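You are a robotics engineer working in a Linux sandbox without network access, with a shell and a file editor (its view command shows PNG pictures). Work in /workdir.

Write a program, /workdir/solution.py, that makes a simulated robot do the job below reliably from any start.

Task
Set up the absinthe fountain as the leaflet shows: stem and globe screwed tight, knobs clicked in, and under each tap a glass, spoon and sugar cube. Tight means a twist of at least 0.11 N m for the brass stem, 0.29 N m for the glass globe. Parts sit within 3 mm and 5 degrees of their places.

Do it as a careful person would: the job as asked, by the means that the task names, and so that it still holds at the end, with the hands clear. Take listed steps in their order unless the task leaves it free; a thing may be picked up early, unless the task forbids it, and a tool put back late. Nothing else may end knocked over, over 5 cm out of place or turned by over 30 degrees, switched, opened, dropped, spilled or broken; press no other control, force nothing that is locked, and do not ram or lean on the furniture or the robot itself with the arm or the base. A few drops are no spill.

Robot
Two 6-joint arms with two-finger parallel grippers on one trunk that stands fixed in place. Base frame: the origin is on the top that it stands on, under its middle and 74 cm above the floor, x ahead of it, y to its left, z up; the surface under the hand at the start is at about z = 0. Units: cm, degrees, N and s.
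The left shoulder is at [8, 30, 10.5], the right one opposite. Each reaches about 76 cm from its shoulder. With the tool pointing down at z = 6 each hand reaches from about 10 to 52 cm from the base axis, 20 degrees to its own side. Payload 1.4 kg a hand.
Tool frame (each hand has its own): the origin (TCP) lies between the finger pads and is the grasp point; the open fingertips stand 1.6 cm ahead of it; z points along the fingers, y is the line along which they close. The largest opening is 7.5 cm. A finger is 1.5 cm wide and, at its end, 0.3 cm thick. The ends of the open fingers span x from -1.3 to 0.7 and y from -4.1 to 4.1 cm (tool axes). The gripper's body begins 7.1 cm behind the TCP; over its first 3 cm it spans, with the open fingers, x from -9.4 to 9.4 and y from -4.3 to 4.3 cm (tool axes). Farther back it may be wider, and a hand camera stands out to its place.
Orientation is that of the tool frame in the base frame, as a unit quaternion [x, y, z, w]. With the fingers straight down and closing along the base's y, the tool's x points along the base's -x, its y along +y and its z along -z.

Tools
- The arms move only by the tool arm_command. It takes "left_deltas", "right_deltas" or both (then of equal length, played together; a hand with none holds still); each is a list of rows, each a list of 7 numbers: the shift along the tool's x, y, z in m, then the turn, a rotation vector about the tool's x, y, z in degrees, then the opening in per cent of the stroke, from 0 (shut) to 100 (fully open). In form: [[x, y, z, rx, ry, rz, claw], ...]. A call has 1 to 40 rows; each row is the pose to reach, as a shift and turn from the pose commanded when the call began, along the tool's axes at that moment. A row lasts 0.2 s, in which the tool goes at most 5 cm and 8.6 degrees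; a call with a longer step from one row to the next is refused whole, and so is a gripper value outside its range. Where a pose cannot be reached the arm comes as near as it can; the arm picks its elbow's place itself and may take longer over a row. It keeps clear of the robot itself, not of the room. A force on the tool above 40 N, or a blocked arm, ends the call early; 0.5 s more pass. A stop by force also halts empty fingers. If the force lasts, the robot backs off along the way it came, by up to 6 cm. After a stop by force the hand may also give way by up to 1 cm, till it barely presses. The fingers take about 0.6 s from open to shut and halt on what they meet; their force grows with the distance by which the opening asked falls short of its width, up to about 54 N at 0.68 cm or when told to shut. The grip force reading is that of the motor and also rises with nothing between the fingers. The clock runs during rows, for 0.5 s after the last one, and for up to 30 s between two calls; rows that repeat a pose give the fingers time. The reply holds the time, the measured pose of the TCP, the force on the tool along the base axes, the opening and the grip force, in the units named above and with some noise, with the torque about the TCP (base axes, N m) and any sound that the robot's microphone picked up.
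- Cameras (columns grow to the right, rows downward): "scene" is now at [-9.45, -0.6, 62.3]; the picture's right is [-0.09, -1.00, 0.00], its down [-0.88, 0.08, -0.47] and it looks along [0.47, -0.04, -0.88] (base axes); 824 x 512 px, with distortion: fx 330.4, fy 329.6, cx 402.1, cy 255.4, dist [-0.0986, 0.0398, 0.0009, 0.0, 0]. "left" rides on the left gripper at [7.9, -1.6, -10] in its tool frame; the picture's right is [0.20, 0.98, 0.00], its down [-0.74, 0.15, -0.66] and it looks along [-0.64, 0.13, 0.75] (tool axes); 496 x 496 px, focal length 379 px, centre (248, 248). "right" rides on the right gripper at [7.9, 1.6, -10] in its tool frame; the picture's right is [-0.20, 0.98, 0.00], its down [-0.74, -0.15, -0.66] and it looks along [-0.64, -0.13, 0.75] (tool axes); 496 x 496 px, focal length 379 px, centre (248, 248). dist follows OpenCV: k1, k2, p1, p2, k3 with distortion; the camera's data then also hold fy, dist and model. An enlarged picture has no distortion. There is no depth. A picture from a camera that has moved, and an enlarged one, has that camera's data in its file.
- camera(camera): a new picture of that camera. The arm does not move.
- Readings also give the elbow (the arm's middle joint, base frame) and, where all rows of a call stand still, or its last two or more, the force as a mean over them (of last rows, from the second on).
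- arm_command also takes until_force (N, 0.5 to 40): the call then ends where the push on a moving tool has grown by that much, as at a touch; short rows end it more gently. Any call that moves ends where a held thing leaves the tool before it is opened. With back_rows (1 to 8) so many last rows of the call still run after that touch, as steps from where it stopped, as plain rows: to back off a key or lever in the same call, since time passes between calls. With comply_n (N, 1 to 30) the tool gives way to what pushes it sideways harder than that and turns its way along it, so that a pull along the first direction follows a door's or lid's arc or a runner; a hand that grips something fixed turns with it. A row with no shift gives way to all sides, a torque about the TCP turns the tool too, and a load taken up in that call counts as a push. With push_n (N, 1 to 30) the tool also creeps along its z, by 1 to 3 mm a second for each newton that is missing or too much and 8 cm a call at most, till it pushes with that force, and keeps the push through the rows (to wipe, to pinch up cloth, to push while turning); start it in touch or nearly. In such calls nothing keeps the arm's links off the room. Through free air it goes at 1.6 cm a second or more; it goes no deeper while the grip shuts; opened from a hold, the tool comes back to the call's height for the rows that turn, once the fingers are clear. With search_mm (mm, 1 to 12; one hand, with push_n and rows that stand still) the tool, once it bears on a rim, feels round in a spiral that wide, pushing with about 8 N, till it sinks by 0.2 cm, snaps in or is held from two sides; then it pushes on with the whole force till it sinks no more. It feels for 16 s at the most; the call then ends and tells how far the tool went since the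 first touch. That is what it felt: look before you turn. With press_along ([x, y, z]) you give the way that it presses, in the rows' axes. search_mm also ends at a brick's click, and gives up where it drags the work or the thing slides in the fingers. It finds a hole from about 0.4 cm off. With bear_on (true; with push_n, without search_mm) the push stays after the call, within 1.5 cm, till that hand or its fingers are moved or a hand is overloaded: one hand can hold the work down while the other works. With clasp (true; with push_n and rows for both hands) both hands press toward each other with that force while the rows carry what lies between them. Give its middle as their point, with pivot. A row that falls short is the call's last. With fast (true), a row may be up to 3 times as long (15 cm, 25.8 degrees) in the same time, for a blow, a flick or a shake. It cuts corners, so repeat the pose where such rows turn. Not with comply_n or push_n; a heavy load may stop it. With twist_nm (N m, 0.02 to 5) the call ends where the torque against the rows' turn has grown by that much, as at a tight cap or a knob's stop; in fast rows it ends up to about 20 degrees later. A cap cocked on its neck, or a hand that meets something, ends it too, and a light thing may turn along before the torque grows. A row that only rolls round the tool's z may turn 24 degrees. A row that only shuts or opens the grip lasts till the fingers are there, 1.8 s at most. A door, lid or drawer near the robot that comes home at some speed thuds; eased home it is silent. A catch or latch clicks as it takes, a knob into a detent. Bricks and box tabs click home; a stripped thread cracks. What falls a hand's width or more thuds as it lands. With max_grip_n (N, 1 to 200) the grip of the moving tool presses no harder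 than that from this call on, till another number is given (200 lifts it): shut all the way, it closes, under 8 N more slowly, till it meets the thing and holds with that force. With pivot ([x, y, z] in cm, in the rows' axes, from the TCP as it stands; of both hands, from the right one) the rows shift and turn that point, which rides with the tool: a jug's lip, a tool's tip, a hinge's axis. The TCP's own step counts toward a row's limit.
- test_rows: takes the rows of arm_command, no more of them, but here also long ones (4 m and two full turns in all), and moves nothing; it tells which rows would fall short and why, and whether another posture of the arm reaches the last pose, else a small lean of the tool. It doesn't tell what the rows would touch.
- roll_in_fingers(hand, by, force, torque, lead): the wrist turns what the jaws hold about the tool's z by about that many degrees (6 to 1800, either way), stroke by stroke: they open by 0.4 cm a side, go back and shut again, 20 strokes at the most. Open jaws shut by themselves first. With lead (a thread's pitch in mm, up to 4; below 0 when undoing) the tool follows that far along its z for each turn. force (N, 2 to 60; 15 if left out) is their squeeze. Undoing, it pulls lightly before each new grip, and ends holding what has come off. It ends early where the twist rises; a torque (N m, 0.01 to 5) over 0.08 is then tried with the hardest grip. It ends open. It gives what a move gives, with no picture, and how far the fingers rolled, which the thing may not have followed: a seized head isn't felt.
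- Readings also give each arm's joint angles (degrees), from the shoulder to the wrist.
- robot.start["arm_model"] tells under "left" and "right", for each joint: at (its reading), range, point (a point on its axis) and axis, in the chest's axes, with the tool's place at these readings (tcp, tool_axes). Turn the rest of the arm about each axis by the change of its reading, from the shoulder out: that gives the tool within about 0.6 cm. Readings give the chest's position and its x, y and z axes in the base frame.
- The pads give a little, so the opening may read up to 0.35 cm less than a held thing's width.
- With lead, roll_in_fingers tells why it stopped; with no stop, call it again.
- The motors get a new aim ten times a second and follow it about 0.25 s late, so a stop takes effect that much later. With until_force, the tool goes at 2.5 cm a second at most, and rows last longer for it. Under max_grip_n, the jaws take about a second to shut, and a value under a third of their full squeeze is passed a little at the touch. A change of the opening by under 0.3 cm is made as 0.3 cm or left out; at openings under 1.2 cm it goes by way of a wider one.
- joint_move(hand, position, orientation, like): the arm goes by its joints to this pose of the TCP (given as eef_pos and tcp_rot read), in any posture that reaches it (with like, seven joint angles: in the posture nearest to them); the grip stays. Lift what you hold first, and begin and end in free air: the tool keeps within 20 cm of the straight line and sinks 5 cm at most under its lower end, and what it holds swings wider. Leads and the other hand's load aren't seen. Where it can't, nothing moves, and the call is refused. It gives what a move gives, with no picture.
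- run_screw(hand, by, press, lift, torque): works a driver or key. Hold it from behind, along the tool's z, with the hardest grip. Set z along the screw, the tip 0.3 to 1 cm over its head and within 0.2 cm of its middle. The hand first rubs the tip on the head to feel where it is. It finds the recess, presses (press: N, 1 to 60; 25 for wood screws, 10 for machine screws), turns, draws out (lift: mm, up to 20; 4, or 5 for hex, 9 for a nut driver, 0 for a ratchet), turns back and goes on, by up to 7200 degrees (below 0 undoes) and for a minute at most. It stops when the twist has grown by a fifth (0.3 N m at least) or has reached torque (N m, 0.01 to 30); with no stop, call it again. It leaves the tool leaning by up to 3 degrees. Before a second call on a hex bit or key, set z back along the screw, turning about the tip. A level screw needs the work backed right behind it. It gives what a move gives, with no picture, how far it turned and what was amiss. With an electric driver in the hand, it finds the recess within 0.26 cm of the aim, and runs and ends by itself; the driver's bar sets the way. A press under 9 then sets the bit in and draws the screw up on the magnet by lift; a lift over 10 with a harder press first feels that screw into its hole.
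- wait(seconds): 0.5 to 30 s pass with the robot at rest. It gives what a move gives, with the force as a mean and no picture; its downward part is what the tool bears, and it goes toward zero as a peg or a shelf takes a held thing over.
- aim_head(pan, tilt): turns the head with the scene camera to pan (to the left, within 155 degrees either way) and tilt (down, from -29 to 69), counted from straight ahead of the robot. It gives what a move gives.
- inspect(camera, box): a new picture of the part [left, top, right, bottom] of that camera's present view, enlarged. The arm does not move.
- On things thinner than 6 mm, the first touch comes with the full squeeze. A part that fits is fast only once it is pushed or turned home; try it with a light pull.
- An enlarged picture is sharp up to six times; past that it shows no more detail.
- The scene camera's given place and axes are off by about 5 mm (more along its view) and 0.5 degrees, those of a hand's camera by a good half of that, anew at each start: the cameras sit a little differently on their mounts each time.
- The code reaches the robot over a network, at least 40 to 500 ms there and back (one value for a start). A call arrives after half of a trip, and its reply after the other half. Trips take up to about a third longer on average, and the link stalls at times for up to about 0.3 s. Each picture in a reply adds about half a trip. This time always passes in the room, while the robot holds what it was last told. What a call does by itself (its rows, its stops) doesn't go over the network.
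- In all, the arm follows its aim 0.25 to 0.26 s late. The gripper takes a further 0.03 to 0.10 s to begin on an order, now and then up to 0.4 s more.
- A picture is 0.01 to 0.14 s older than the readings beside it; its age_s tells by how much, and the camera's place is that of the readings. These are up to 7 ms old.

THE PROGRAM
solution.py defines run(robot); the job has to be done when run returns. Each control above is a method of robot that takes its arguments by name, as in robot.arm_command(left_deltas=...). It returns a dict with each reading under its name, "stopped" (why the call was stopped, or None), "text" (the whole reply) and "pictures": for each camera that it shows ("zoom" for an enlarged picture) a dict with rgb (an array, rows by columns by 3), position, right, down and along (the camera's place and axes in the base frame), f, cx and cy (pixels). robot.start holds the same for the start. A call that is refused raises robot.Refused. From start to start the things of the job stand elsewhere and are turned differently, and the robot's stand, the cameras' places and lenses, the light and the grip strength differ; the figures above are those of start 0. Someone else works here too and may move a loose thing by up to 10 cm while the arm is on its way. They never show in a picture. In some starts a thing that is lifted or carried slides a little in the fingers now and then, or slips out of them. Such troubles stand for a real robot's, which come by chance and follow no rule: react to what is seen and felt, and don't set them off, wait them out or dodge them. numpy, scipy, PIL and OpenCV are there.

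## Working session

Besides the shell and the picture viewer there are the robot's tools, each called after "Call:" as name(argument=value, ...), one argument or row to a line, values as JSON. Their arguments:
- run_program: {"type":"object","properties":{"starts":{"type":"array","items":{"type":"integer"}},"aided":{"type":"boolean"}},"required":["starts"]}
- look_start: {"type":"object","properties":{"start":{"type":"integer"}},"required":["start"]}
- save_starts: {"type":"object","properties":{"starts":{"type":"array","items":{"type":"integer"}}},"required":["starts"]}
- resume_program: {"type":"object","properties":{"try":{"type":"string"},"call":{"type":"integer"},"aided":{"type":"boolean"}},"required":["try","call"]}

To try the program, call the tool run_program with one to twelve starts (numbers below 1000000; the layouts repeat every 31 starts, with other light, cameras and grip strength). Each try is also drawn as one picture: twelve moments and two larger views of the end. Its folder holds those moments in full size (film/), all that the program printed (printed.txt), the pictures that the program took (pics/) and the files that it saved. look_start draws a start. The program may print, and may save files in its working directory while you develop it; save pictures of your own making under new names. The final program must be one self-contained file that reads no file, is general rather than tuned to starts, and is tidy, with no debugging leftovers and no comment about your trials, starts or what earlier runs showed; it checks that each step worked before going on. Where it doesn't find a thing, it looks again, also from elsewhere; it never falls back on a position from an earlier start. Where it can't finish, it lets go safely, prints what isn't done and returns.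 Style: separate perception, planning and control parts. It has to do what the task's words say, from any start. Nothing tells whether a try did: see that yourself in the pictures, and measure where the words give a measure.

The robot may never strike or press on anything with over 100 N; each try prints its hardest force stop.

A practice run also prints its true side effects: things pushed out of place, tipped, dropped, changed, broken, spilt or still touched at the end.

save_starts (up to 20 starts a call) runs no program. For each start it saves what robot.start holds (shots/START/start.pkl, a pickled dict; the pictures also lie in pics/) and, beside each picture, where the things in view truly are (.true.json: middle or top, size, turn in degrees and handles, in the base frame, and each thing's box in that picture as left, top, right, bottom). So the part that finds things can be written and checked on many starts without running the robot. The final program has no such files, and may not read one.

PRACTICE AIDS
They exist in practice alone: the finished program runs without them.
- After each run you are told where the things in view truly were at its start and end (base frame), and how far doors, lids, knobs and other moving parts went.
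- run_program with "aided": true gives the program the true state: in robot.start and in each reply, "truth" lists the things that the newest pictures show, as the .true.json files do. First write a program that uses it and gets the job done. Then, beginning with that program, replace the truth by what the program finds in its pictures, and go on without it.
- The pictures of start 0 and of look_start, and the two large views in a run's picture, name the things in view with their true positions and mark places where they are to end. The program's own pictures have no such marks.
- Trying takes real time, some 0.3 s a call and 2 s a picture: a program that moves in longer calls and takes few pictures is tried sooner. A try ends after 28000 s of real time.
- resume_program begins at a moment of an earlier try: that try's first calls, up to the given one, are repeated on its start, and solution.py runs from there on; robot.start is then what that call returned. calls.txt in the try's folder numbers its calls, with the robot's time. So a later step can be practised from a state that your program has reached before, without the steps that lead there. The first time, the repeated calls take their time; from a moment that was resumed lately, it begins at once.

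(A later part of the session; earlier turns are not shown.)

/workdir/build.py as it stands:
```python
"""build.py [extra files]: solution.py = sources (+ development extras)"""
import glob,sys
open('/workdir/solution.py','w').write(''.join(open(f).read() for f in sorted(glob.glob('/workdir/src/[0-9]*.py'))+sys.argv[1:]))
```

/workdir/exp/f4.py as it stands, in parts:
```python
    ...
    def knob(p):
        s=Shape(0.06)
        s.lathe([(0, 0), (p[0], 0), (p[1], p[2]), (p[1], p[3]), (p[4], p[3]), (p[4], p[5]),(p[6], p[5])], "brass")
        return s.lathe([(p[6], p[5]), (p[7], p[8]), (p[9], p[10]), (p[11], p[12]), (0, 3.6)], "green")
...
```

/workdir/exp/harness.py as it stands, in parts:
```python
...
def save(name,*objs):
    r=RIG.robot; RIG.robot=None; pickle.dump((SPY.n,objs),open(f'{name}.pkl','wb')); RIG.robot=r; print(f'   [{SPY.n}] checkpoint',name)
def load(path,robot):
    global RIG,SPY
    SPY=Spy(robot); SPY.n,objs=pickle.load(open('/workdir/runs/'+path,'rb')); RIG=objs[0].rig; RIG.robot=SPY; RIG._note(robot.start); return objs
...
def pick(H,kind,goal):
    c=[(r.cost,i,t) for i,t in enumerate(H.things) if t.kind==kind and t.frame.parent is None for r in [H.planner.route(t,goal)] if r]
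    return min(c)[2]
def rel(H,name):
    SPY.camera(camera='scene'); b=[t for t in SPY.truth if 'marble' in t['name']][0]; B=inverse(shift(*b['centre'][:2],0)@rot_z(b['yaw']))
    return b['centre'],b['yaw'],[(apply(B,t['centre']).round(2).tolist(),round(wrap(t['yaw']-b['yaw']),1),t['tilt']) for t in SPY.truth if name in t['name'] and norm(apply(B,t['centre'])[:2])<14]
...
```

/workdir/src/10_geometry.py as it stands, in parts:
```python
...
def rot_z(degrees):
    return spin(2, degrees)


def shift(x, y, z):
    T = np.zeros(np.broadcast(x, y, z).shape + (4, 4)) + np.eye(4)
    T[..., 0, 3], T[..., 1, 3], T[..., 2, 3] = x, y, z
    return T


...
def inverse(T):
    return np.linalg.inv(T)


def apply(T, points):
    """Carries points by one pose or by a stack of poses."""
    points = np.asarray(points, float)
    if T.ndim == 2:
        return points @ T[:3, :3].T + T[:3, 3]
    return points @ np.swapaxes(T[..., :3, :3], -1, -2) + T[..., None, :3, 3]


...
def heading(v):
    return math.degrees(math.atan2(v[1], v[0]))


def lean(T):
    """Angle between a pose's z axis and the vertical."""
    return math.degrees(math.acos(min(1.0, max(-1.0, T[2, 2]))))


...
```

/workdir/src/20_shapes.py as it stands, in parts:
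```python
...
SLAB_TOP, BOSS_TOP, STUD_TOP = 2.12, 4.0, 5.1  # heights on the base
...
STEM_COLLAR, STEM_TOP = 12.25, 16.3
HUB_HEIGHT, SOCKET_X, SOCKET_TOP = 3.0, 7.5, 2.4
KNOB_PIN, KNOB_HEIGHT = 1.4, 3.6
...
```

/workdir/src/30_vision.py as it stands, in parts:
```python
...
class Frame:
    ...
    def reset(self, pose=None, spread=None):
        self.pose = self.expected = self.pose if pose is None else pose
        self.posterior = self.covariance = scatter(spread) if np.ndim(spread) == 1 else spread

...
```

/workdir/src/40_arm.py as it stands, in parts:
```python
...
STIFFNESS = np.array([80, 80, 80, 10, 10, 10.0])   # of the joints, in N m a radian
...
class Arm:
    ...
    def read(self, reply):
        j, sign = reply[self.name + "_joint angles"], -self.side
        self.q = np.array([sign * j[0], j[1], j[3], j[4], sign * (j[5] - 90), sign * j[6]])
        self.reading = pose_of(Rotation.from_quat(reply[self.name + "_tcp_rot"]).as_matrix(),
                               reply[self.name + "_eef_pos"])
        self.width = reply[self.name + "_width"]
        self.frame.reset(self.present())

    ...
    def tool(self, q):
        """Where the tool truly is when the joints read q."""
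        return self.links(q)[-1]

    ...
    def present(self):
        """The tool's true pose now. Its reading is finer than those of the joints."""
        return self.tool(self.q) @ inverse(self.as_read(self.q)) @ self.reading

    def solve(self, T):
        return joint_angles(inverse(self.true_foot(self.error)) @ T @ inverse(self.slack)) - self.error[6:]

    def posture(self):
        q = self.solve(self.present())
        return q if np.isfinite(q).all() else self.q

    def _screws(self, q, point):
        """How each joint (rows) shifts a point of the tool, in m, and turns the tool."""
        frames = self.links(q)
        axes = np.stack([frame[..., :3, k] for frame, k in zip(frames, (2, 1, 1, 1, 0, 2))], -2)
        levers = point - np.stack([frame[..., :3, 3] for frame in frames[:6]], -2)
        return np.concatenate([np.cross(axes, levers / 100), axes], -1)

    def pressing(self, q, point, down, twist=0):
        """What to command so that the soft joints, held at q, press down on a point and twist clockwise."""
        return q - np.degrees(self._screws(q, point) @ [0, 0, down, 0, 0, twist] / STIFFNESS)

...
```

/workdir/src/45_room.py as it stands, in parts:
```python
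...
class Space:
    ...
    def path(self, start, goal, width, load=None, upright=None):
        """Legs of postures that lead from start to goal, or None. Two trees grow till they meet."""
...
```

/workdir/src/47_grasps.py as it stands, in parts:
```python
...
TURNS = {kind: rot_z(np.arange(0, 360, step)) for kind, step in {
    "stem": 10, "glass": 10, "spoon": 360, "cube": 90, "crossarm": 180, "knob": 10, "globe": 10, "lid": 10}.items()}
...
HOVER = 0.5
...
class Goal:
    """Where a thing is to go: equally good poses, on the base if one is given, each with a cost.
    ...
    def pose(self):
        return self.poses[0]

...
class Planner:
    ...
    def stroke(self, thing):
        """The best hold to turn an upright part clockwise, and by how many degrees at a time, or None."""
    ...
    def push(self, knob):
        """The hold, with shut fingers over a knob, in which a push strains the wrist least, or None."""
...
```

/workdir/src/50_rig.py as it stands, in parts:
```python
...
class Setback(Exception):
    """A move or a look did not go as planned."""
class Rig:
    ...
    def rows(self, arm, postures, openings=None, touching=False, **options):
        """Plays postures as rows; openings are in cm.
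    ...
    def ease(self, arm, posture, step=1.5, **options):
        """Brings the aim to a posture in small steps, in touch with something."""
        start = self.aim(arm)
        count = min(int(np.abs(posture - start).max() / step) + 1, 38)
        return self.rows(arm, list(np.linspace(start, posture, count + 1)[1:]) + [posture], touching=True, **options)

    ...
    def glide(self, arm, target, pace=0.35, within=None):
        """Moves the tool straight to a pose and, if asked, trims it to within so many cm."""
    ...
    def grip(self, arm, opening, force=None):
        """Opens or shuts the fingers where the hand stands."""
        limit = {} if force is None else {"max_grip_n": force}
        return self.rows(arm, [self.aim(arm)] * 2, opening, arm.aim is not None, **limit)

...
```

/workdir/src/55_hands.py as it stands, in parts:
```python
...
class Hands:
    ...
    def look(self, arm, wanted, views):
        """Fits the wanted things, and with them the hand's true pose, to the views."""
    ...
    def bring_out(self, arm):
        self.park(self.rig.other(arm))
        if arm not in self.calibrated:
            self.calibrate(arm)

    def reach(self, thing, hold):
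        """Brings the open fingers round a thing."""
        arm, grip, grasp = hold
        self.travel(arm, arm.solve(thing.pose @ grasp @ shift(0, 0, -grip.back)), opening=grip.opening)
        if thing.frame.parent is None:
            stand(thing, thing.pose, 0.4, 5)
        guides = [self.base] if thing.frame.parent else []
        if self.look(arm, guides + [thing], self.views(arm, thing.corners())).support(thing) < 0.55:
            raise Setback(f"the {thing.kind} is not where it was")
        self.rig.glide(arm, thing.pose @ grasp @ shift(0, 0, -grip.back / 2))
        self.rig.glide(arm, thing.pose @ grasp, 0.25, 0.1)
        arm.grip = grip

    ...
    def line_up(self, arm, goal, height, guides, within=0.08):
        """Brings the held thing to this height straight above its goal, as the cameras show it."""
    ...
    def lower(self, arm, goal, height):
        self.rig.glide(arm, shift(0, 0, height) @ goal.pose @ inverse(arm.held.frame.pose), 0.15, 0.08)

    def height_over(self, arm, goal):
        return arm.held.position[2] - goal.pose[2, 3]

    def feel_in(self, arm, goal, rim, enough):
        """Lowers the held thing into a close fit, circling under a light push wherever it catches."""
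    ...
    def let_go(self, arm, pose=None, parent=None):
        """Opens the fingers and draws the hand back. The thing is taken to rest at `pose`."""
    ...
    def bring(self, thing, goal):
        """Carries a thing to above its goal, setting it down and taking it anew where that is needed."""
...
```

Call:
resume_program(
  try="030_start3",
  call=465,
  aided=true,
)

```text
start 3: the program ran to its end; ended at 765 s after 59 calls; force stops 0; side effects: none; picture: runs/032_start3/film.png
truly, at the start (base frame, cm): marble base middle [32.7, -6.1, 2.6], turned -89.0 degrees; brass crossarm middle [34.8, -46.6, 1.5], turned 7.0 degrees; brass lid middle [36.7, 31.8, 1.9], turned 31.0 degrees; absinthe glass middle [25.1, 15.1, 5.0], turned 17.0 degrees; slotted spoon middle [42.9, -18.2, 1.7], turned 5.0 degrees; sugar cube middle [44.8, -0.2, 1.2], turned -83.0 degrees; absinthe glass middle [25.8, 34.2, 5.0], turned 7.0 degrees; slotted spoon middle [48.7, -17.7, 1.7], turned 5.0 degrees; sugar cube middle [45.8, -4.5, 1.2], turned -73.0 degrees; brass stem middle [22.6, -20.9, 1.5], turned 87.0 degrees; green tap knob middle [15.5, -10.3, 0.9], turned -121.0 degrees; green tap knob middle [26.3, -35.9, 0.9], turned -55.0 degrees; glass globe middle [45.7, 15.4, 5.6], turned 15.0 degrees; small wooden block middle [40.5, -31.5, 1.0], turned 0.0 degrees; spoon rest middle [45.7, -16.6, 0.8], turned -85.0 degrees; pick block middle [33.5, 51.0, 1.3], turned 0.0 degrees
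truly, at the end (base frame, cm): marble base middle [32.5, -6.0, 2.6], turned -90.0 degrees; brass crossarm middle [32.5, -6.1, 17.7], turned 93.0 degrees; brass lid middle [36.7, 31.8, 1.9], turned 31.0 degrees; absinthe glass middle [32.6, 3.8, 7.1], turned 9.0 degrees; slotted spoon middle [30.2, 3.6, 12.3], turned -91.0 degrees; sugar cube middle [32.4, -16.3, 13.2], turned 179.0 degrees; absinthe glass middle [32.5, -15.8, 7.1], turned -43.0 degrees; slotted spoon middle [30.0, -16.2, 12.3], turned -90.0 degrees; sugar cube middle [32.6, 3.7, 13.2], turned -91.0 degrees; brass stem middle [32.5, -6.0, 12.2], turned -140.0 degrees; green tap knob middle [15.5, -10.3, 0.9], turned -121.0 degrees; green tap knob middle [32.0, 1.4, 19.0], turned -145.0 degrees; glass globe middle [45.7, 15.4, 5.6], turned 15.0 degrees; sugar dish middle [45.3, -2.3, 0.4], turned -78.0 degrees; spoon rest middle [45.7, -16.6, 0.8], turned -85.0 degrees; fountain leaflet middle [63.9, -7.4, 13.3], turned -92.0 degrees
 56.4  75.46 -1.54  3.96]
[ 7.55 -0.15  1.02]
   [480] checkpoint a
   [482] 4 tcp [31.75  0.98 22.39] F [0.6, 1.8, 5.7] M [-0.07, 0.01, -0.01] w 0.0 35.4
     (np.float64(1.344397669557038), 3.881831569313337) [([-7.5, -0.2, 18.9], -55.0, 1)] [([0.0, 0.0, 17.8], -179.0, 2)]
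   [485] 8 tcp [31.66  1.01 22.25] F [0.2, -0.2, 8.2] M [-0.02, -0.01, 0.0] w 0.0 35.2
     (np.float64(2.568998570968132), 6.821272596581217) [([-7.5, -0.2, 18.9], -55.0, 2)] [([0.0, 0.0, 17.8], -179.0, 2)]
   [488] 12 tcp [31.67  0.91 22.15] F [0.8, 2.3, 14.6] M [-0.14, 0.03, -0.05] w 0.0 35.2
     (np.float64(3.760953199195164), 9.95918887027561) [([-7.5, -0.3, 18.8], -55.0, 3)] [([0.0, 0.0, 17.8], -179.0, 3)]
   [491] NOTE ['heard: snap']
   [491] 15 tcp [31.55  0.99 22.  ] F [0.3, -0.1, 13.9] M [-0.06, -0.03, -0.01] w 0.0 35.0
     (np.float64(4.597196543809039), 12.2944449746328) [([-7.5, -0.3, 18.8], -55.0, 2)] [([0.0, 0.0, 17.8], -178.0, 3)]
   [494] 18 tcp [31.59  0.88 21.92] F [0.4, -0.3, 16.5] M [-0.07, -0.08, -0.01] w 0.0 34.9
     (np.float64(5.431282173537551), 14.460765255489607) [([-7.5, -0.3, 18.8], -55.0, 2)] [([0.0, 0.0, 17.8], -178.0, 3)]
   [497] 21 tcp [31.47  0.91 21.86] F [-2.4, -1.8, 17.5] M [-0.09, -0.08, 0.03] w 0.0 35.3
     (np.float64(6.278699885580735), 16.956314874303107) [([-7.5, -0.3, 18.7], -55.0, 2)] [([0.0, 0.0, 17.8], -178.0, 3)]
   [500] 24 tcp [31.36  0.85 21.66] F [-0.4, 0.0, 20.6] M [-0.1, -0.1, -0.01] w 0.0 35.5
     (np.float64(6.9418470355188076), 19.07666836375873) [([-7.5, -0.3, 18.7], -54.0, 2)] [([0.0, 0.0, 17.8], -178.0, 3)]
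   [503] 27 tcp [31.42  0.79 21.52] F [0.3, 1.2, 24.4] M [-0.1, -0.07, -0.02] w 0.0 34.7
     (np.float64(7.68830746704003), 21.117612872729076) [([-7.5, -0.4, 18.7], -54.0, 2)] [([0.0, 0.0, 17.8], -178.0, 3)]
   [506] 30 tcp [31.4   0.87 21.15] F [-1.7, -0.5, 24.8] M [-0.04, -0.14, 0.05] w 0.0 35.6
     (np.float64(8.263080812007583), 23.15258674784775) [([-7.5, -0.4, 18.7], -54.0, 2)] [([0.0, 0.0, 17.8], -177.0, 3)]
   [509] 33 tcp [31.29  0.89 21.09] F [-0.4, -0.5, 27.1] M [-0.09, -0.16, -0.04] w 0.0 35.1
     (np.float64(9.0069148320254), 25.5880519134041) [([-7.5, -0.5, 18.7], -54.0, 2)] [([0.0, 0.0, 17.8], -177.0, 3)]
   [512] 36 tcp [31.21  0.88 21.04] F [-1.1, 0.3, 30.3] M [-0.1, -0.18, 0.01] w 0.0 35.0
     (np.float64(9.73541239825624), 28.021267137167218) [([-7.5, -0.6, 18.7], -54.0, 2)] [([0.0, 0.0, 17.8], -176.0, 3)]
[([-7.4, -0.5, 19.0], -55.0, 0)] [([0.1, 0.0, 17.7], -177.0, 0)]
   [524] checkpoint b
```

```bash
cd /workdir && cut -c1-200 runs/032_start3/printed.txt | head -18
```

```text
[([-7.4, -0.1, 19.1], -54.0, 0)] [([0.1, -0.1, 17.7], -180.0, 0)]
right 156.0 [50.47 20.26 56.4  75.46 -1.54  3.96]
[ 7.55 -0.15  1.02]
   [480] checkpoint a
   [482] 4 tcp [31.75  0.98 22.39] F [0.6, 1.8, 5.7] M [-0.07, 0.01, -0.01] w 0.0 35.4
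     (np.float64(1.344397669557038), 3.881831569313337) [([-7.5, -0.2, 18.9], -55.0, 1)] [([0.0, 0.0, 17.8], -179.0, 2)]
   [485] 8 tcp [31.66  1.01 22.25] F [0.2, -0.2, 8.2] M [-0.02, -0.01, 0.0] w 0.0 35.2
     (np.float64(2.568998570968132), 6.821272596581217) [([-7.5, -0.2, 18.9], -55.0, 2)] [([0.0, 0.0, 17.8], -179.0, 2)]
   [488] 12 tcp [31.67  0.91 22.15] F [0.8, 2.3, 14.6] M [-0.14, 0.03, -0.05] w 0.0 35.2
     (np.float64(3.760953199195164), 9.95918887027561) [([-7.5, -0.3, 18.8], -55.0, 3)] [([0.0, 0.0, 17.8], -179.0, 3)]
   [491] NOTE ['heard: snap']
   [491] 15 tcp [31.55  0.99 22.  ] F [0.3, -0.1, 13.9] M [-0.06, -0.03, -0.01] w 0.0 35.0
     (np.float64(4.597196543809039), 12.2944449746328) [([-7.5, -0.3, 18.8], -55.0, 2)] [([0.0, 0.0, 17.8], -178.0, 3)]
   [494] 18 tcp [31.59  0.88 21.92] F [0.4, -0.3, 16.5] M [-0.07, -0.08, -0.01] w 0.0 34.9
     (np.float64(5.431282173537551), 14.460765255489607) [([-7.5, -0.3, 18.8], -55.0, 2)] [([0.0, 0.0, 17.8], -178.0, 3)]
   [497] 21 tcp [31.47  0.91 21.86] F [-2.4, -1.8, 17.5] M [-0.09, -0.08, 0.03] w 0.0 35.3
     (np.float64(6.278699885580735), 16.956314874303107) [([-7.5, -0.3, 18.7], -55.0, 2)] [([0.0, 0.0, 17.8], -178.0, 3)]
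   [500] 24 tcp [31.36  0.85 21.66] F [-0.4, 0.0, 20.6] M [-0.1, -0.1, -0.01] w 0.0 35.5
```

```bash
cd /workdir && python - <<'EOF'
s=open('src/55_hands.py').read()
s+='''
    def click(self, knob, guides):
        """Pushes a knob home with the shut fingertips, harder and harder till it snaps."""
        hold = self.planner.push(knob)
        if hold is None:
            raise Setback("the knob cannot be pushed")
        arm = hold.arm
        self.bring_out(arm)
        self.reach(knob, hold, guides)
        touch = shift(0, 0, -HOVER) @ knob.pose @ hold.grasp
        self.rig.glide(arm, touch, 0.15)
        q, snapped = arm.solve(touch), False
        for force in range(8, 37, 4):
            if snapped := "snap" in self.rig.ease(arm, arm.pressing(q, knob.position, force))["text"]:
                break
        self.rig.ease(arm, q)
        self.rig.glide(arm, shift(0, 0, 2 * HOVER) @ touch, 0.15)
        self.let_go(arm)
        return snapped
'''
s=s.replace('''    def reach(self, thing, hold):''','''    def reach(self, thing, hold, guides=()):''')
s=s.replace('''        guides = [self.base] if thing.frame.parent else []
        if self.look(arm, guides + [thing],''','''        if self.look(arm, [*guides, thing],''')
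open('src/55_hands.py','w').write(s)
EOF
cat > exp/e15.py <<'EOF'
def main(robot):
    H,th=load('032_start3/b.pkl',robot); rig=H.rig; stem=[t for t in H.things if t.kind=='stem'][0]; top=BOSS_TOP+STEM_COLLAR
    th.frame.reset(spread=(.03,.03,.03,.3,.3,3))
    goal=Goal(shift(-SOCKET_X,0,SOCKET_TOP-KNOB_PIN)@TURNS['knob'],th,2.6); kn=pick(H,'knob',goal)
    arm,g=H.bring(kn,goal); th.frame.reset(spread=(.03,.03,.03,.3,.3,3)); H.line_up(arm,g,1.7,[H.base,th],.05); print(rel(H,'knob')[2],rel(H,'crossarm')[2])
    for h in (1.2,.7,.2): H.lower(arm,g,h)
    print(H.height_over(arm,g),rel(H,'knob')[2]); H.let_go(arm,g.pose,th.frame); print(H.click(kn,[H.base,th]),rel(H,'knob')[2],rel(H,'crossarm')[2]); save('a',H,th)
    goal=Goal(shift(0,0,top+3.3)@TURNS['globe'],H.base,2); gl=pick(H,'globe',goal)
    arm,g=H.bring(gl,goal); th.frame.reset(spread=(.03,.03,.03,.3,.3,3)); H.line_up(arm,g,1.15,[H.base,th,stem]); print(rel(H,'globe')[2],apply(inverse(H.base.pose),gl.middle)); save('b',H,th,arm,g,gl)
    print(H.feel_in(arm,g,.75,.25),H.height_over(arm,g),SPY.n,rel(H,'globe'),rel(H,'crossarm')[2])
    H.let_go(arm,g.pose,H.base.frame); print(rel(H,'globe')); save('c',H,th,gl)
EOF
python build.py exp/harness.py exp/e15.py
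```

```text
(no output)
```

Call:
resume_program(
  try="032_start3",
  call=524,
  aided=true,
)

```text
start 3: the program ran to its end; ended at 891 s after 97 calls; force stops 0; side effects: none; picture: runs/033_start3/film.png
truly, at the start (base frame, cm): marble base middle [32.7, -6.1, 2.6], turned -89.0 degrees; brass crossarm middle [34.8, -46.6, 1.5], turned 7.0 degrees; brass lid middle [36.7, 31.8, 1.9], turned 31.0 degrees; absinthe glass middle [25.1, 15.1, 5.0], turned 17.0 degrees; slotted spoon middle [42.9, -18.2, 1.7], turned 5.0 degrees; sugar cube middle [44.8, -0.2, 1.2], turned -83.0 degrees; absinthe glass middle [25.8, 34.2, 5.0], turned 7.0 degrees; slotted spoon middle [48.7, -17.7, 1.7], turned 5.0 degrees; sugar cube middle [45.8, -4.5, 1.2], turned -73.0 degrees; brass stem middle [22.6, -20.9, 1.5], turned 87.0 degrees; green tap knob middle [15.5, -10.3, 0.9], turned -121.0 degrees; green tap knob middle [26.3, -35.9, 0.9], turned -55.0 degrees; glass globe middle [45.7, 15.4, 5.6], turned 15.0 degrees; small wooden block middle [40.5, -31.5, 1.0], turned 0.0 degrees; spoon rest middle [45.7, -16.6, 0.8], turned -85.0 degrees; pick block middle [33.5, 51.0, 1.3], turned 0.0 degrees
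truly, at the end (base frame, cm): marble base middle [32.5, -6.0, 2.6], turned -90.0 degrees; brass crossarm middle [32.4, -6.0, 17.7], turned 95.0 degrees; brass lid middle [36.7, 31.8, 1.9], turned 31.0 degrees; absinthe glass middle [32.6, 3.8, 7.1], turned 9.0 degrees; slotted spoon middle [30.2, 3.6, 12.3], turned -91.0 degrees; sugar cube middle [32.4, -16.3, 13.2], turned 179.0 degrees; absinthe glass middle [32.5, -15.8, 7.1], turned -43.0 degrees; slotted spoon middle [30.0, -16.2, 12.3], turned -90.0 degrees; sugar cube middle [32.6, 3.7, 13.2], turned -91.0 degrees; brass stem middle [32.5, -6.0, 12.2], turned -140.0 degrees; green tap knob middle [33.1, -13.5, 19.0], turned -134.0 degrees; green tap knob middle [31.8, 1.5, 19.0], turned -143.0 degrees; glass globe middle [32.5, -6.0, 25.2], turned -11.0 degrees; sugar dish middle [45.3, -2.3, 0.4], turned -78.0 degrees; spoon rest middle [45.7, -16.6, 0.8], turned -85.0 degrees; fountain leaflet middle [63.9, -7.4, 13.3], turned -92.0 degrees
[([7.6, 0.4, 20.8], -45.0, 1), ([-7.4, -0.5, 19.0], -55.0, 0)] [([0.1, 0.0, 17.7], -177.0, 0)]
0.15042167949245666 [([7.6, 0.4, 19.2], -45.0, 2), ([-7.4, -0.5, 19.0], -55.0, 0)]
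   [574] NOTE ['heard: snap']
True [([7.5, 0.6, 19.0], -44.0, 0), ([-7.5, -0.7, 19.0], -53.0, 0)] [([0.0, -0.1, 17.7], -175.0, 0)]
   [581] checkpoint a
[([0.0, -0.1, 26.4], 80.0, 1)] [ 0.06  0.06 26.29]
   [613] checkpoint b
True -0.045146810015626926 615 ([32.5, -6.0, 2.6], -90.0, [([0.0, 0.0, 25.2], 79.0, 0)]) [([0.0, -0.1, 17.7], -175.0, 0)]
([32.5, -6.0, 2.6], -90.0, [([0.0, 0.0, 25.2], 79.0, 0)])
   [621] checkpoint c
```

```bash
cd /workdir && cat > exp/e16.py <<'EOF'
def main(robot):
    H,th,gl=load('033_start3/c.pkl',robot); rig=H.rig
    hold,span=H.planner.stroke(gl); arm=hold.arm; n=arm.name; print('stroke',n,span,hold.grasp[:3,3],lean(hold.grasp)); H.bring_out(arm); H.reach(gl,hold,[H.base])
    angles=np.linspace(0,span,span//6+1); path=arm.solve(gl.pose@rot_z(-angles)@hold.grasp); print(path[0],path[-1])
    for i in range(14):
        save(f's{i}',H,th,gl,hold,span)
        r0=rig.rows(arm,[path[0]],0,True,max_grip_n=10)
        r=rig.rows(arm,list(path[1:])+[path[-1]],0,True)
        g=rel(H,'globe'); print(i,r[n+'_finger_force'],r[n+'_width'],r[n+'_contact_force'],r[n+'_torque'][2],g,[(t['yaw']) for t in SPY.truth if 'crossarm' in t['name'] or 'stem' in t['name']],[t['foot_top_z'] for t in SPY.truth if 'globe' in t['name']])
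        rig.rows(arm,[path[-1]]*2+list(path[::-1][1:])+[path[0]],hold.grip.opening,True)
EOF
python build.py exp/harness.py exp/e16.py
```

```text
(no output)
```

Call:
resume_program(
  try="033_start3",
  call=621,
  aided=true,
)

```text
start 3: the program ran to its end; ended at 1049 s after 63 calls; force stops 0; side effects: none; picture: runs/034_start3/film.png
truly, at the start (base frame, cm): marble base middle [32.7, -6.1, 2.6], turned -89.0 degrees; brass crossarm middle [34.8, -46.6, 1.5], turned 7.0 degrees; brass lid middle [36.7, 31.8, 1.9], turned 31.0 degrees; absinthe glass middle [25.1, 15.1, 5.0], turned 17.0 degrees; slotted spoon middle [42.9, -18.2, 1.7], turned 5.0 degrees; sugar cube middle [44.8, -0.2, 1.2], turned -83.0 degrees; absinthe glass middle [25.8, 34.2, 5.0], turned 7.0 degrees; slotted spoon middle [48.7, -17.7, 1.7], turned 5.0 degrees; sugar cube middle [45.8, -4.5, 1.2], turned -73.0 degrees; brass stem middle [22.6, -20.9, 1.5], turned 87.0 degrees; green tap knob middle [15.5, -10.3, 0.9], turned -121.0 degrees; green tap knob middle [26.3, -35.9, 0.9], turned -55.0 degrees; glass globe middle [45.7, 15.4, 5.6], turned 15.0 degrees; small wooden block middle [40.5, -31.5, 1.0], turned 0.0 degrees; spoon rest middle [45.7, -16.6, 0.8], turned -85.0 degrees; pick block middle [33.5, 51.0, 1.3], turned 0.0 degrees
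truly, at the end (base frame, cm): marble base middle [32.5, -6.0, 2.6], turned -90.0 degrees; brass crossarm middle [32.4, -6.0, 17.7], turned 95.0 degrees; brass lid middle [36.7, 31.8, 1.9], turned 31.0 degrees; absinthe glass middle [32.6, 3.8, 7.1], turned 9.0 degrees; slotted spoon middle [30.2, 3.6, 12.3], turned -91.0 degrees; sugar cube middle [32.4, -16.2, 13.2], turned 179.0 degrees; absinthe glass middle [32.5, -15.8, 7.1], turned -43.0 degrees; slotted spoon middle [30.0, -16.2, 12.3], turned -90.0 degrees; sugar cube middle [32.6, 3.7, 13.2], turned -91.0 degrees; brass stem middle [32.5, -6.0, 12.2], turned -140.0 degrees; green tap knob middle [33.1, -13.5, 19.0], turned -134.0 degrees; green tap knob middle [31.8, 1.5, 19.0], turned -143.0 degrees; glass globe middle [32.5, -6.0, 24.8], turned -34.0 degrees; sugar dish middle [45.3, -2.3, 0.4], turned -78.0 degrees; spoon rest middle [45.7, -16.6, 0.8], turned -85.0 degrees; fountain leaflet middle [63.9, -7.4, 13.3], turned -92.0 degrees
stroke left 90 [-0.27  0.   10.63] 116.00000000000001
[-67.22  12.59  66.83  52.04 -48.94 -34.91] [-38.41  16.83  61.12  58.02  52.18  38.86]
   [630] checkpoint s0
0 7.2 5.24 [-3.1, 0.6, 0.3] 0.06 ([32.5, -6.0, 2.6], -90.0, [([0.0, 0.0, 25.2], -10.0, 0)]) [95.0, -140.0] [[19.6, 30.8]]
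   [634] checkpoint s1
1 10.2 5.21 [-2.3, -0.6, -0.2] 0.03 ([32.5, -6.0, 2.6], -90.0, [([0.0, -0.1, 25.1], -99.0, 0)]) [95.0, -140.0] [[19.5, 30.7]]
   [638] checkpoint s2
2 10.2 5.21 [-1.7, 0.4, 0.3] 0.08 ([32.5, -6.0, 2.6], -90.0, [([0.0, 0.0, 25.1], 171.0, 0)]) [95.0, -140.0] [[19.5, 30.7]]
   [642] checkpoint s3
3 10.1 5.21 [-1.9, 0.6, 0.0] 0.04 ([32.5, -6.0, 2.6], -90.0, [([0.0, 0.0, 25.1], 82.0, 0)]) [95.0, -140.0] [[19.5, 30.7]]
   [646] checkpoint s4
4 10.2 5.19 [-2.2, -0.9, 0.1] 0.03 ([32.5, -6.0, 2.6], -90.0, [([0.0, 0.0, 25.0], -7.0, 0)]) [95.0, -140.0] [[19.4, 30.6]]
   [650] checkpoint s5
5 10.4 5.19 [-3.2, 0.8, 0.5] 0.0 ([32.5, -6.0, 2.6], -90.0, [([0.0, 0.0, 25.0], -97.0, 0)]) [95.0, -140.0] [[19.4, 30.6]]
   [654] checkpoint s6
6 11.0 5.17 [-0.4, -2.2, 0.7] 0.02 ([32.5, -6.0, 2.6], -90.0, [([0.0, 0.0, 25.0], 174.0, 0)]) [95.0, -140.0] [[19.4, 30.6]]
   [658] checkpoint s7
7 10.5 5.17 [-1.7, 0.8, -0.4] 0.03 ([32.5, -6.0, 2.6], -90.0, [([0.0, 0.0, 24.9], 85.0, 0)]) [95.0, -140.0] [[19.3, 30.5]]
   [662] checkpoint s8
8 10.4 5.17 [-3.6, 1.5, 0.2] 0.11 ([32.5, -6.0, 2.6], -90.0, [([0.0, 0.0, 24.9], -4.0, 0)]) [95.0, -140.0] [[19.3, 30.5]]
   [666] checkpoint s9
9 10.0 5.15 [-7.1, 2.3, 0.2] 0.08 ([32.5, -6.0, 2.6], -90.0, [([0.0, 0.0, 24.9], -94.0, 0)]) [95.0, -140.0] [[19.3, 30.5]]
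   [670] checkpoint s10
10 10.1 5.15 [-3.1, 0.7, 0.0] 0.04 ([32.5, -6.0, 2.6], -90.0, [([0.0, 0.0, 24.8], 177.0, 0)]) [95.0, -140.0] [[19.2, 30.4]]
   [674] checkpoint s11
11 10.1 5.13 [2.7, -1.6, 2.9] 0.05 ([32.5, -6.0, 2.6], -90.0, [([0.0, 0.0, 24.8], 87.0, 0)]) [95.0, -140.0] [[19.2, 30.4]]
   [678] checkpoint s12
12 7.0 5.06 [-2.5, -1.6, -0.9] 0.08 ([32.5, -6.0, 2.6], -90.0, [([0.0, 0.0, 24.8], 60.0, 0)]) [95.0, -140.0] [[19.2, 30.4]]
   [682] checkpoint s13
   [684] stopped: stopped in row 14 (left hand): the held thing left the tool; the commanded pose is now the measured one
  at run 1869
  at main 1884
  at rows 1419
FAILED Setback('the left arm was stopped: stopped in row 14 (left hand): the held thing left the tool; the commanded pose is now the measured one')
   [684] checkpoint crash
```

```bash
cd /workdir && cut -c1-200 runs/034_start3/printed.txt | head -12
```

```text
stroke left 90 [-0.27  0.   10.63] 116.00000000000001
[-67.22  12.59  66.83  52.04 -48.94 -34.91] [-38.41  16.83  61.12  58.02  52.18  38.86]
   [630] checkpoint s0
0 7.2 5.24 [-3.1, 0.6, 0.3] 0.06 ([32.5, -6.0, 2.6], -90.0, [([0.0, 0.0, 25.2], -10.0, 0)]) [95.0, -140.0] [[19.6, 30.8]]
   [634] checkpoint s1
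1 10.2 5.21 [-2.3, -0.6, -0.2] 0.03 ([32.5, -6.0, 2.6], -90.0, [([0.0, -0.1, 25.1], -99.0, 0)]) [95.0, -140.0] [[19.5, 30.7]]
   [638] checkpoint s2
2 10.2 5.21 [-1.7, 0.4, 0.3] 0.08 ([32.5, -6.0, 2.6], -90.0, [([0.0, 0.0, 25.1], 171.0, 0)]) [95.0, -140.0] [[19.5, 30.7]]
   [642] checkpoint s3
3 10.1 5.21 [-1.9, 0.6, 0.0] 0.04 ([32.5, -6.0, 2.6], -90.0, [([0.0, 0.0, 25.1], 82.0, 0)]) [95.0, -140.0] [[19.5, 30.7]]
   [646] checkpoint s4
4 10.2 5.19 [-2.2, -0.9, 0.1] 0.03 ([32.5, -6.0, 2.6], -90.0, [([0.0, 0.0, 25.0], -7.0, 0)]) [95.0, -140.0] [[19.4, 30.6]]
```

```bash
cd /workdir && cat > exp/e17.py <<'EOF'
def main(robot):
    H,th,gl,hold,span=load('034_start3/s12.pkl',robot); rig=H.rig; arm=hold.arm; n=arm.name
    def st(tag):
        r=SPY.last; g=rel(H,'globe'); b=[t for t in SPY.truth if 'marble' in t['name']][0]
        print(tag,r[n+'_finger_force'],r[n+'_width'],r.get(n+'_mean force',r[n+'_contact_force']),r[n+'_torque'][2],g,b['tilt'],apply(inverse(gl.pose),arm.present()[:3,3]),round(heading(arm.present()[:3,2]),1))
    gl.frame.reset(shift(0,0,-.3)@gl.frame.pose); grasp=hold.grasp@shift(0,0,.3)
    def path(a,b,step): return arm.solve(gl.pose@rot_z(-np.linspace(a,b,int(abs(b-a)/step)+1))@grasp)
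    for force,tw,step in((20,.1,5),(20,.05,5),(20,.15,5),(30,.1,5),(14,.05,5)):
        p=path(0,90,step); arm.aim=None; rig.glide(arm,arm.tool(p[0]),.5,.1)
        rig.rows(arm,[p[0]],0,True,max_grip_n=force); st('shut')
        try: rig.rows(arm,list(p[1:]),0,True,twist_nm=tw)
        except Setback: pass
        st((force,tw)); a=-heading((inverse(gl.pose)@arm.present()@inverse(grasp))[:3,0]); arm.aim=arm.posture()
        rig.rows(arm,list(path(a,a-25,5)),0,True); st('undone')
        rig.rows(arm,[arm.aim]*3,7.2,True); rig.rows(arm,list(path(a-25,0,5))+[p[0]],7.2,True)
EOF
python build.py exp/harness.py exp/e17.py
```

```text
(no output)
```

Call:
resume_program(
  try="034_start3",
  call=678,
  aided=true,
)

```text
start 3: the program ran to its end; ended at 1091 s after 58 calls; force stops 0; side effects: none; picture: runs/035_start3/film.png
truly, at the start (base frame, cm): marble base middle [32.7, -6.1, 2.6], turned -89.0 degrees; brass crossarm middle [34.8, -46.6, 1.5], turned 7.0 degrees; brass lid middle [36.7, 31.8, 1.9], turned 31.0 degrees; absinthe glass middle [25.1, 15.1, 5.0], turned 17.0 degrees; slotted spoon middle [42.9, -18.2, 1.7], turned 5.0 degrees; sugar cube middle [44.8, -0.2, 1.2], turned -83.0 degrees; absinthe glass middle [25.8, 34.2, 5.0], turned 7.0 degrees; slotted spoon middle [48.7, -17.7, 1.7], turned 5.0 degrees; sugar cube middle [45.8, -4.5, 1.2], turned -73.0 degrees; brass stem middle [22.6, -20.9, 1.5], turned 87.0 degrees; green tap knob middle [15.5, -10.3, 0.9], turned -121.0 degrees; green tap knob middle [26.3, -35.9, 0.9], turned -55.0 degrees; glass globe middle [45.7, 15.4, 5.6], turned 15.0 degrees; small wooden block middle [40.5, -31.5, 1.0], turned 0.0 degrees; spoon rest middle [45.7, -16.6, 0.8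], turned -85.0 degrees; pick block middle [33.5, 51.0, 1.3], turned 0.0 degrees
truly, at the end (base frame, cm): marble base middle [32.5, -6.0, 2.6], turned -90.0 degrees; brass crossarm middle [32.4, -6.0, 17.7], turned 96.0 degrees; brass lid middle [36.7, 31.8, 1.9], turned 31.0 degrees; absinthe glass middle [32.6, 3.8, 7.1], turned 9.0 degrees; slotted spoon middle [30.2, 3.6, 12.3], turned -91.0 degrees; sugar cube middle [32.4, -16.2, 13.2], turned 179.0 degrees; absinthe glass middle [32.5, -15.8, 7.1], turned -43.0 degrees; slotted spoon middle [30.0, -16.2, 12.3], turned -90.0 degrees; sugar cube middle [32.6, 3.7, 13.2], turned -91.0 degrees; brass stem middle [32.5, -6.0, 12.2], turned -140.0 degrees; green tap knob middle [33.2, -13.5, 19.0], turned -133.0 degrees; green tap knob middle [31.7, 1.5, 19.0], turned -142.0 degrees; glass globe middle [32.5, -6.0, 24.8], turned 10.0 degrees; sugar dish middle [45.3, -2.3, 0.4], turned -78.0 degrees; spoon rest middle [45.7, -16.6, 0.8], turned -85.0 degrees; fountain leaflet middle [63.9, -7.4, 13.3], turned -92.0 degrees
5.0] 0.07 ([32.5, -6.0, 2.6], -90.0, [([0.0, 0.0, 24.8], 87.0, 0)]) 0 [ 0.15  0.16 10.44] -10.3
   [685] stopped: stopped in row 4 (left hand): the torque grew by the amount asked; the commanded pose is now the measured one
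(20, 0.1) 20.7 5.1 [-0.4, 3.1, 0.5] -0.12 ([32.5, -6.0, 2.6], -90.0, [([0.0, 0.0, 24.8], 74.0, 0)]) 0 [ 0.04  0.01 10.38] -23.6
undone 20.6 5.1 [0.1, 5.4, 0.2] -0.08 ([32.5, -6.0, 2.6], -90.0, [([0.0, 0.0, 24.8], 100.0, 0)]) 0 [ 0.01  0.13 10.43] 1.8
shut 0.1 5.61 [-0.8, 5.2, -4.6] -0.02 ([32.5, -6.0, 2.6], -90.0, [([0.0, 0.0, 24.8], 100.0, 0)]) 0 [-0.04  0.04 10.44] -11.2
   [695] stopped: stopped in row 7 (left hand): the torque grew by the amount asked; the commanded pose is now the measured one
(20, 0.05) 21.1 5.1 [0.3, 1.8, -0.2] -0.13 ([32.5, -6.0, 2.6], -90.0, [([0.0, 0.0, 24.8], 75.0, 0)]) 0 [-0.03 -0.02 10.45] -35.4
undone 20.4 5.1 [-0.1, 3.4, 0.6] -0.13 ([32.5, -6.0, 2.6], -90.0, [([0.0, 0.0, 24.8], 100.0, 0)]) 0 [-0.02  0.14 10.46] -10.2
shut 0.1 5.61 [-1.8, 4.7, -4.9] -0.07 ([32.5, -6.0, 2.6], -90.0, [([0.0, 0.0, 24.8], 100.0, 0)]) 0 [-0.08  0.02 10.7 ] -10.8
   [708] stopped: stopped in row 7 (left hand): the torque grew by the amount asked; the commanded pose is now the measured one
(20, 0.15) 20.2 5.1 [-0.3, 1.3, -0.1] -0.2 ([32.5, -6.0, 2.6], -90.0, [([0.0, 0.0, 24.8], 72.0, 0)]) 0 [-0.12  0.01 10.68] -39.1
undone 20.8 5.1 [-1.1, 4.2, 0.2] -0.13 ([32.5, -6.0, 2.6], -90.0, [([0.0, 0.0, 24.8], 97.0, 0)]) 0 [-0.07  0.12 10.7 ] -14.1
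shut 0.5 5.21 [0.1, -5.8, 3.2] 0.02 ([32.5, -6.0, 2.6], -90.0, [([0.1, 0.0, 24.8], 97.0, 0)]) 0 [-0.    0.17 10.95] -10.9
   [721] stopped: stopped in row 7 (left hand): the torque grew by the amount asked; the commanded pose is now the measured one
(30, 0.1) 31.2 5.04 [-0.5, 3.2, 0.7] -0.18 ([32.5, -6.0, 2.6], -90.0, [([0.0, 0.0, 24.8], 74.0, 0)]) 0 [-0.11  0.01 10.88] -34.1
undone 30.3 5.04 [-1.4, 3.7, 0.1] -0.09 ([32.5, -6.0, 2.6], -90.0, [([0.0, 0.0, 24.8], 99.0, 0)]) 0 [-0.02  0.2  10.88] -8.7
shut 0.1 5.72 [-1.6, 3.5, -5.1] 0.0 ([32.5, -6.0, 2.6], -90.0, [([0.0, 0.0, 24.8], 99.0, 0)]) 0 [ 0.02  0.14 10.62] -10.7
   [731] stopped: stopped in row 7 (left hand): the torque grew by the amount asked; the commanded pose is now the measured one
(14, 0.05) 14.2 5.1 [-1.5, 3.5, 0.2] -0.18 ([32.5, -6.0, 2.6], -90.0, [([0.0, 0.0, 24.8], 75.0, 0)]) 0 [-0.12  0.01 10.69] -36.0
undone 14.1 5.1 [-0.8, 5.9, -0.4] -0.08 ([32.5, -6.0, 2.6], -90.0, [([0.0, 0.0, 24.8], 100.0, 0)]) 0 [-0.05  0.13 10.69] -10.8
```

```bash
cd /workdir && cut -c1-230 runs/035_start3/printed.txt | head -8
```

```text
shut 15.4 5.13 [-0.1, -5.4, 5.0] 0.07 ([32.5, -6.0, 2.6], -90.0, [([0.0, 0.0, 24.8], 87.0, 0)]) 0 [ 0.15  0.16 10.44] -10.3
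   [685] stopped: stopped in row 4 (left hand): the torque grew by the amount asked; the commanded pose is now the measured one
(20, 0.1) 20.7 5.1 [-0.4, 3.1, 0.5] -0.12 ([32.5, -6.0, 2.6], -90.0, [([0.0, 0.0, 24.8], 74.0, 0)]) 0 [ 0.04  0.01 10.38] -23.6
undone 20.6 5.1 [0.1, 5.4, 0.2] -0.08 ([32.5, -6.0, 2.6], -90.0, [([0.0, 0.0, 24.8], 100.0, 0)]) 0 [ 0.01  0.13 10.43] 1.8
shut 0.1 5.61 [-0.8, 5.2, -4.6] -0.02 ([32.5, -6.0, 2.6], -90.0, [([0.0, 0.0, 24.8], 100.0, 0)]) 0 [-0.04  0.04 10.44] -11.2
   [695] stopped: stopped in row 7 (left hand): the torque grew by the amount asked; the commanded pose is now the measured one
(20, 0.05) 21.1 5.1 [0.3, 1.8, -0.2] -0.13 ([32.5, -6.0, 2.6], -90.0, [([0.0, 0.0, 24.8], 75.0, 0)]) 0 [-0.03 -0.02 10.45] -35.4
undone 20.4 5.1 [-0.1, 3.4, 0.6] -0.13 ([32.5, -6.0, 2.6], -90.0, [([0.0, 0.0, 24.8], 100.0, 0)]) 0 [-0.02  0.14 10.46] -10.2
```

```bash
cd /workdir && cat > exp/e17.py <<'EOF'
def main(robot):
    H,th,gl,hold,span=load('034_start3/s12.pkl',robot); rig=H.rig; arm=hold.arm; n=arm.name
    def st(tag):
        r=SPY.last; g=rel(H,'globe'); b=[t for t in SPY.truth if 'marble' in t['name']][0]
        print(tag,r[n+'_finger_force'],r[n+'_width'],r.get(n+'_mean force',r[n+'_contact_force']),r[n+'_torque'][2],g[:2],g[2][0][1:],[t['yaw'] for t in SPY.truth if 'crossarm' in t['name'] or 'stem' in t['name']],b['tilt'],apply(inverse(gl.pose),arm.present()[:3,3]),round(ang(),1))
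    gl.frame.reset(shift(0,0,-.3)@gl.frame.pose); grasp=hold.grasp@shift(0,0,.3)
    def ang(): return -heading((inverse(gl.pose)@arm.present()@inverse(grasp))[:3,0])
    def path(a,b,step): return arm.solve(gl.pose@rot_z(-np.linspace(a,b,int(abs(b-a)/step)+1))@grasp)
    p=path(0,90,5); arm.aim=None; rig.glide(arm,arm.tool(p[0]),.5,.1)
    rig.grip(arm,0,45); st('shut')
    try: rig.rows(arm,list(p[1:]),0,True,twist_nm=.08)
    except Setback: pass
    st('stop'); save('a',H,th,gl,hold,span); axis=apply(gl.pose,[0,0,grasp[2,3]])
    for tw in(.1,.2,.3,.3,.3,.4,.4,.4,.5,.5,.5,.6,.6,.6,.7,.7,.8,.8,0):
        q=arm.solve(gl.pose@rot_z(-ang())@grasp)
        rig.ease(arm,arm.pressing(q,axis,5,tw)); st(tw)
EOF
python build.py exp/harness.py exp/e17.py
```

```text
(no output)
```

Call:
resume_program(
  try="034_start3",
  call=678,
  aided=true,
)

```text
start 3: the program ran to its end; ended at 1060 s after 46 calls; force stops 0; side effects: fountain globe is still touched; picture: runs/036_start3/film.png
truly, at the start (base frame, cm): marble base middle [32.7, -6.1, 2.6], turned -89.0 degrees; brass crossarm middle [34.8, -46.6, 1.5], turned 7.0 degrees; brass lid middle [36.7, 31.8, 1.9], turned 31.0 degrees; absinthe glass middle [25.1, 15.1, 5.0], turned 17.0 degrees; slotted spoon middle [42.9, -18.2, 1.7], turned 5.0 degrees; sugar cube middle [44.8, -0.2, 1.2], turned -83.0 degrees; absinthe glass middle [25.8, 34.2, 5.0], turned 7.0 degrees; slotted spoon middle [48.7, -17.7, 1.7], turned 5.0 degrees; sugar cube middle [45.8, -4.5, 1.2], turned -73.0 degrees; brass stem middle [22.6, -20.9, 1.5], turned 87.0 degrees; green tap knob middle [15.5, -10.3, 0.9], turned -121.0 degrees; green tap knob middle [26.3, -35.9, 0.9], turned -55.0 degrees;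 glass globe middle [45.7, 15.4, 5.6], turned 15.0 degrees; small wooden block middle [40.5, -31.5, 1.0], turned 0.0 degrees; spoon rest middle [45.7, -16.6, 0.8], turned -85.0 degrees; pick block middle [33.5, 51.0, 1.3], turned 0.0 degrees
truly, at the end (base frame, cm): marble base middle [32.5, -6.0, 2.6], turned -90.0 degrees; brass crossarm middle [32.4, -6.0, 17.7], turned 95.0 degrees; brass lid middle [36.7, 31.8, 1.9], turned 31.0 degrees; absinthe glass middle [32.6, 3.8, 7.1], turned 9.0 degrees; slotted spoon middle [30.2, 3.6, 12.3], turned -91.0 degrees; sugar cube middle [32.4, -16.3, 13.2], turned 179.0 degrees; absinthe glass middle [32.5, -15.8, 7.1], turned -43.0 degrees; slotted spoon middle [30.0, -16.2, 12.3], turned -90.0 degrees; sugar cube middle [32.6, 3.7, 13.2], turned -91.0 degrees; brass stem middle [32.5, -6.0, 12.2], turned -140.0 degrees; green tap knob middle [33.1, -13.5, 19.0], turned -134.0 degrees; green tap knob middle [31.8, 1.5, 19.0], turned -143.0 degrees; glass globe middle [32.5, -6.0, 24.8], turned -24.0 degrees; sugar dish middle [45.3, -2.3, 0.4], turned -78.0 degrees; spoon rest middle [45.7, -16.6, 0.8], turned -85.0 degrees; fountain leaflet middle [63.9, -7.4, 13.3], turned -92.0 degrees
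0, 0) [95.0, -140.0] 0 [ 0.02  0.12 10.58] -0.1
   [685] stopped: stopped in row 4 (left hand): the torque grew by the amount asked; the commanded pose is now the measured one
stop 40.8 5.08 [0.1, 3.7, -0.1] -0.22 ([32.5, -6.0, 2.6], -90.0) (71.0, 0) [95.0, -140.0] 0 [-0.03 -0.01 10.56] 16.1
   [686] checkpoint a
0.1 41.3 5.08 [0.3, 1.2, 3.0] -0.03 ([32.5, -6.0, 2.6], -90.0) (71.0, 0) [95.0, -140.0] 0 [-0.05 -0.04 10.42] 16.3
0.2 40.7 5.08 [-1.3, 1.5, 2.7] 0.08 ([32.5, -6.0, 2.6], -90.0) (71.0, 0) [95.0, -140.0] 0 [-0.02 -0.06 10.42] 16.4
0.3 40.8 5.08 [-1.1, 1.5, 3.5] 0.13 ([32.5, -6.0, 2.6], -90.0) (71.0, 0) [95.0, -140.0] 0 [-0.09 -0.13 10.41] 16.5
0.3 40.9 5.08 [-0.5, 1.1, 4.6] 0.12 ([32.5, -6.0, 2.6], -90.0) (71.0, 0) [95.0, -140.0] 0 [-0.08 -0.11 10.41] 16.5
0.3 40.8 5.08 [-0.45, 0.58, 4.34] 0.11 ([32.5, -6.0, 2.6], -90.0) (71.0, 0) [95.0, -140.0] 0 [-0.08 -0.11 10.41] 16.5
0.4 41.0 5.08 [-0.9, 0.8, 5.2] 0.14 ([32.5, -6.0, 2.6], -90.0) (71.0, 0) [95.0, -140.0] 0 [-0.13 -0.15 10.41] 16.8
0.4 40.8 5.08 [0.7, -2.0, 7.9] 0.26 ([32.5, -6.0, 2.6], -90.0) (71.0, 0) [95.0, -140.0] 0 [-0.11 -0.11 10.42] 16.9
0.4 40.8 5.08 [0.7, -0.8, 7.1] 0.14 ([32.5, -6.0, 2.6], -90.0) (71.0, 0) [95.0, -140.0] 0 [-0.14 -0.16 10.41] 16.9
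0.5 41.1 5.08 [-1.2, 0.8, 4.5] 0.15 ([32.5, -6.0, 2.6], -90.0) (71.0, 0) [95.0, -140.0] 0 [-0.14 -0.21 10.41] 17.2
0.5 40.8 5.08 [-0.2, 0.0, 5.6] 0.19 ([32.5, -6.0, 2.6], -90.0) (71.0, 0) [95.0, -140.0] 0 [-0.18 -0.23 10.42] 17.3
0.5 40.8 5.08 [0.1, 0.2, 6.2] 0.17 ([32.5, -6.0, 2.6], -90.0) (71.0, 0) [95.0, -140.0] 0 [-0.19 -0.23 10.42] 17.4
0.6 40.7 5.08 [-0.6, 0.7, 5.6] 0.17 ([32.5, -6.0, 2.6], -90.0) (70.0, 0) [95.0, -140.0] 0 [-0.16 -0.25 10.41] 17.8
0.6 40.7 5.08 [-0.4, -0.1, 4.8] 0.2 ([32.5, -6.0, 2.6], -90.0) (70.0, 0) [95.0, -140.0] 0 [-0.16 -0.25 10.41] 18.0
0.6 41.1 5.08 [-1.2, 0.8, 5.4] 0.19 ([32.5, -6.0, 2.6], -90.0) (69.0, 0) [95.0, -140.0] 0 [-0.14 -0.24 10.41] 18.5
0.7 41.3 5.08 [0.9, -0.6, 5.3] 0.21 ([32.5, -6.0, 2.6], -90.0) (69.0, 0) [95.0, -140.0] 0 [-0.2  -0.24 10.43] 19.5
0.7 40.6 5.08 [-1.4, 0.5, 6.0] 0.21 ([32.5, -6.0, 2.6], -90.0) (68.0, 0) [95.0, -140.0] 0 [-0.17 -0.26 10.42] 19.8
0.8 40.1 5.08 [0.3, -1.4, 6.8] 0.22 ([32.5, -6.0, 2.6], -90.0) (67.0, 0) [95.0, -140.0] 0 [-0.21 -0.27 10.42] 21.0
0.8 40.4 5.08 [1.5, -2.5, 8.4] 0.33 ([32.5, -6.0, 2.6], -90.0) (66.0, 0) [95.0, -140.0] 0 [-0.23 -0.28 10.43] 22.1
0 40.2 5.08 [0.1, -1.1, 5.3] 0.01 ([32.5, -6.0, 2.6], -90.0) (66.0, 0) [95.0, -140.0] 0 [-0.02 -0.01 10.41] 21.4
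```

```bash
cd /workdir && cut -c1-230 runs/036_start3/printed.txt | head -8
```

```text
shut 41.0 5.1 [-0.28, -0.24, 0.71] 0.06 ([32.5, -6.0, 2.6], -90.0) (87.0, 0) [95.0, -140.0] 0 [ 0.02  0.12 10.58] -0.1
   [685] stopped: stopped in row 4 (left hand): the torque grew by the amount asked; the commanded pose is now the measured one
stop 40.8 5.08 [0.1, 3.7, -0.1] -0.22 ([32.5, -6.0, 2.6], -90.0) (71.0, 0) [95.0, -140.0] 0 [-0.03 -0.01 10.56] 16.1
   [686] checkpoint a
0.1 41.3 5.08 [0.3, 1.2, 3.0] -0.03 ([32.5, -6.0, 2.6], -90.0) (71.0, 0) [95.0, -140.0] 0 [-0.05 -0.04 10.42] 16.3
0.2 40.7 5.08 [-1.3, 1.5, 2.7] 0.08 ([32.5, -6.0, 2.6], -90.0) (71.0, 0) [95.0, -140.0] 0 [-0.02 -0.06 10.42] 16.4
0.3 40.8 5.08 [-1.1, 1.5, 3.5] 0.13 ([32.5, -6.0, 2.6], -90.0) (71.0, 0) [95.0, -140.0] 0 [-0.09 -0.13 10.41] 16.5
0.3 40.9 5.08 [-0.5, 1.1, 4.6] 0.12 ([32.5, -6.0, 2.6], -90.0) (71.0, 0) [95.0, -140.0] 0 [-0.08 -0.11 10.41] 16.5
```

```bash
cd /workdir && python - <<'EOF'
s=open('exp/e17.py').read()
s=s.replace("(.1,.2,.3,.3,.3,.4,.4,.4,.5,.5,.5,.6,.6,.6,.7,.7,.8,.8,0)","(.4,.6,.8,.8,1,1,1.2,1.2,1.4,1.4,1.6,1.6,1.8,1.8,2,2,2.3,2.6,0)")
s=s.replace("rig.ease(arm,arm.pressing(q,axis,5,tw)); st(tw)","rig.ease(arm,arm.pressing(q,axis,5,tw)); r=SPY.wait(seconds=.6); e=np.linalg.solve(arm._screws(arm.posture(),axis),STIFFNESS*np.radians(arm.aim-arm.posture())); st(f'{tw} {e[[0,1,2,5]]}')")
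s=s.replace("st('stop');","st('stop'); print([t for t in SPY.truth if 'globe' in t['name']]);")
s=s.replace("r[n+'_finger_force'],r[n+'_width'],","")
open('exp/e17.py','w').write(s)
EOF
python build.py exp/harness.py exp/e17.py
```

```text
(no output)
```

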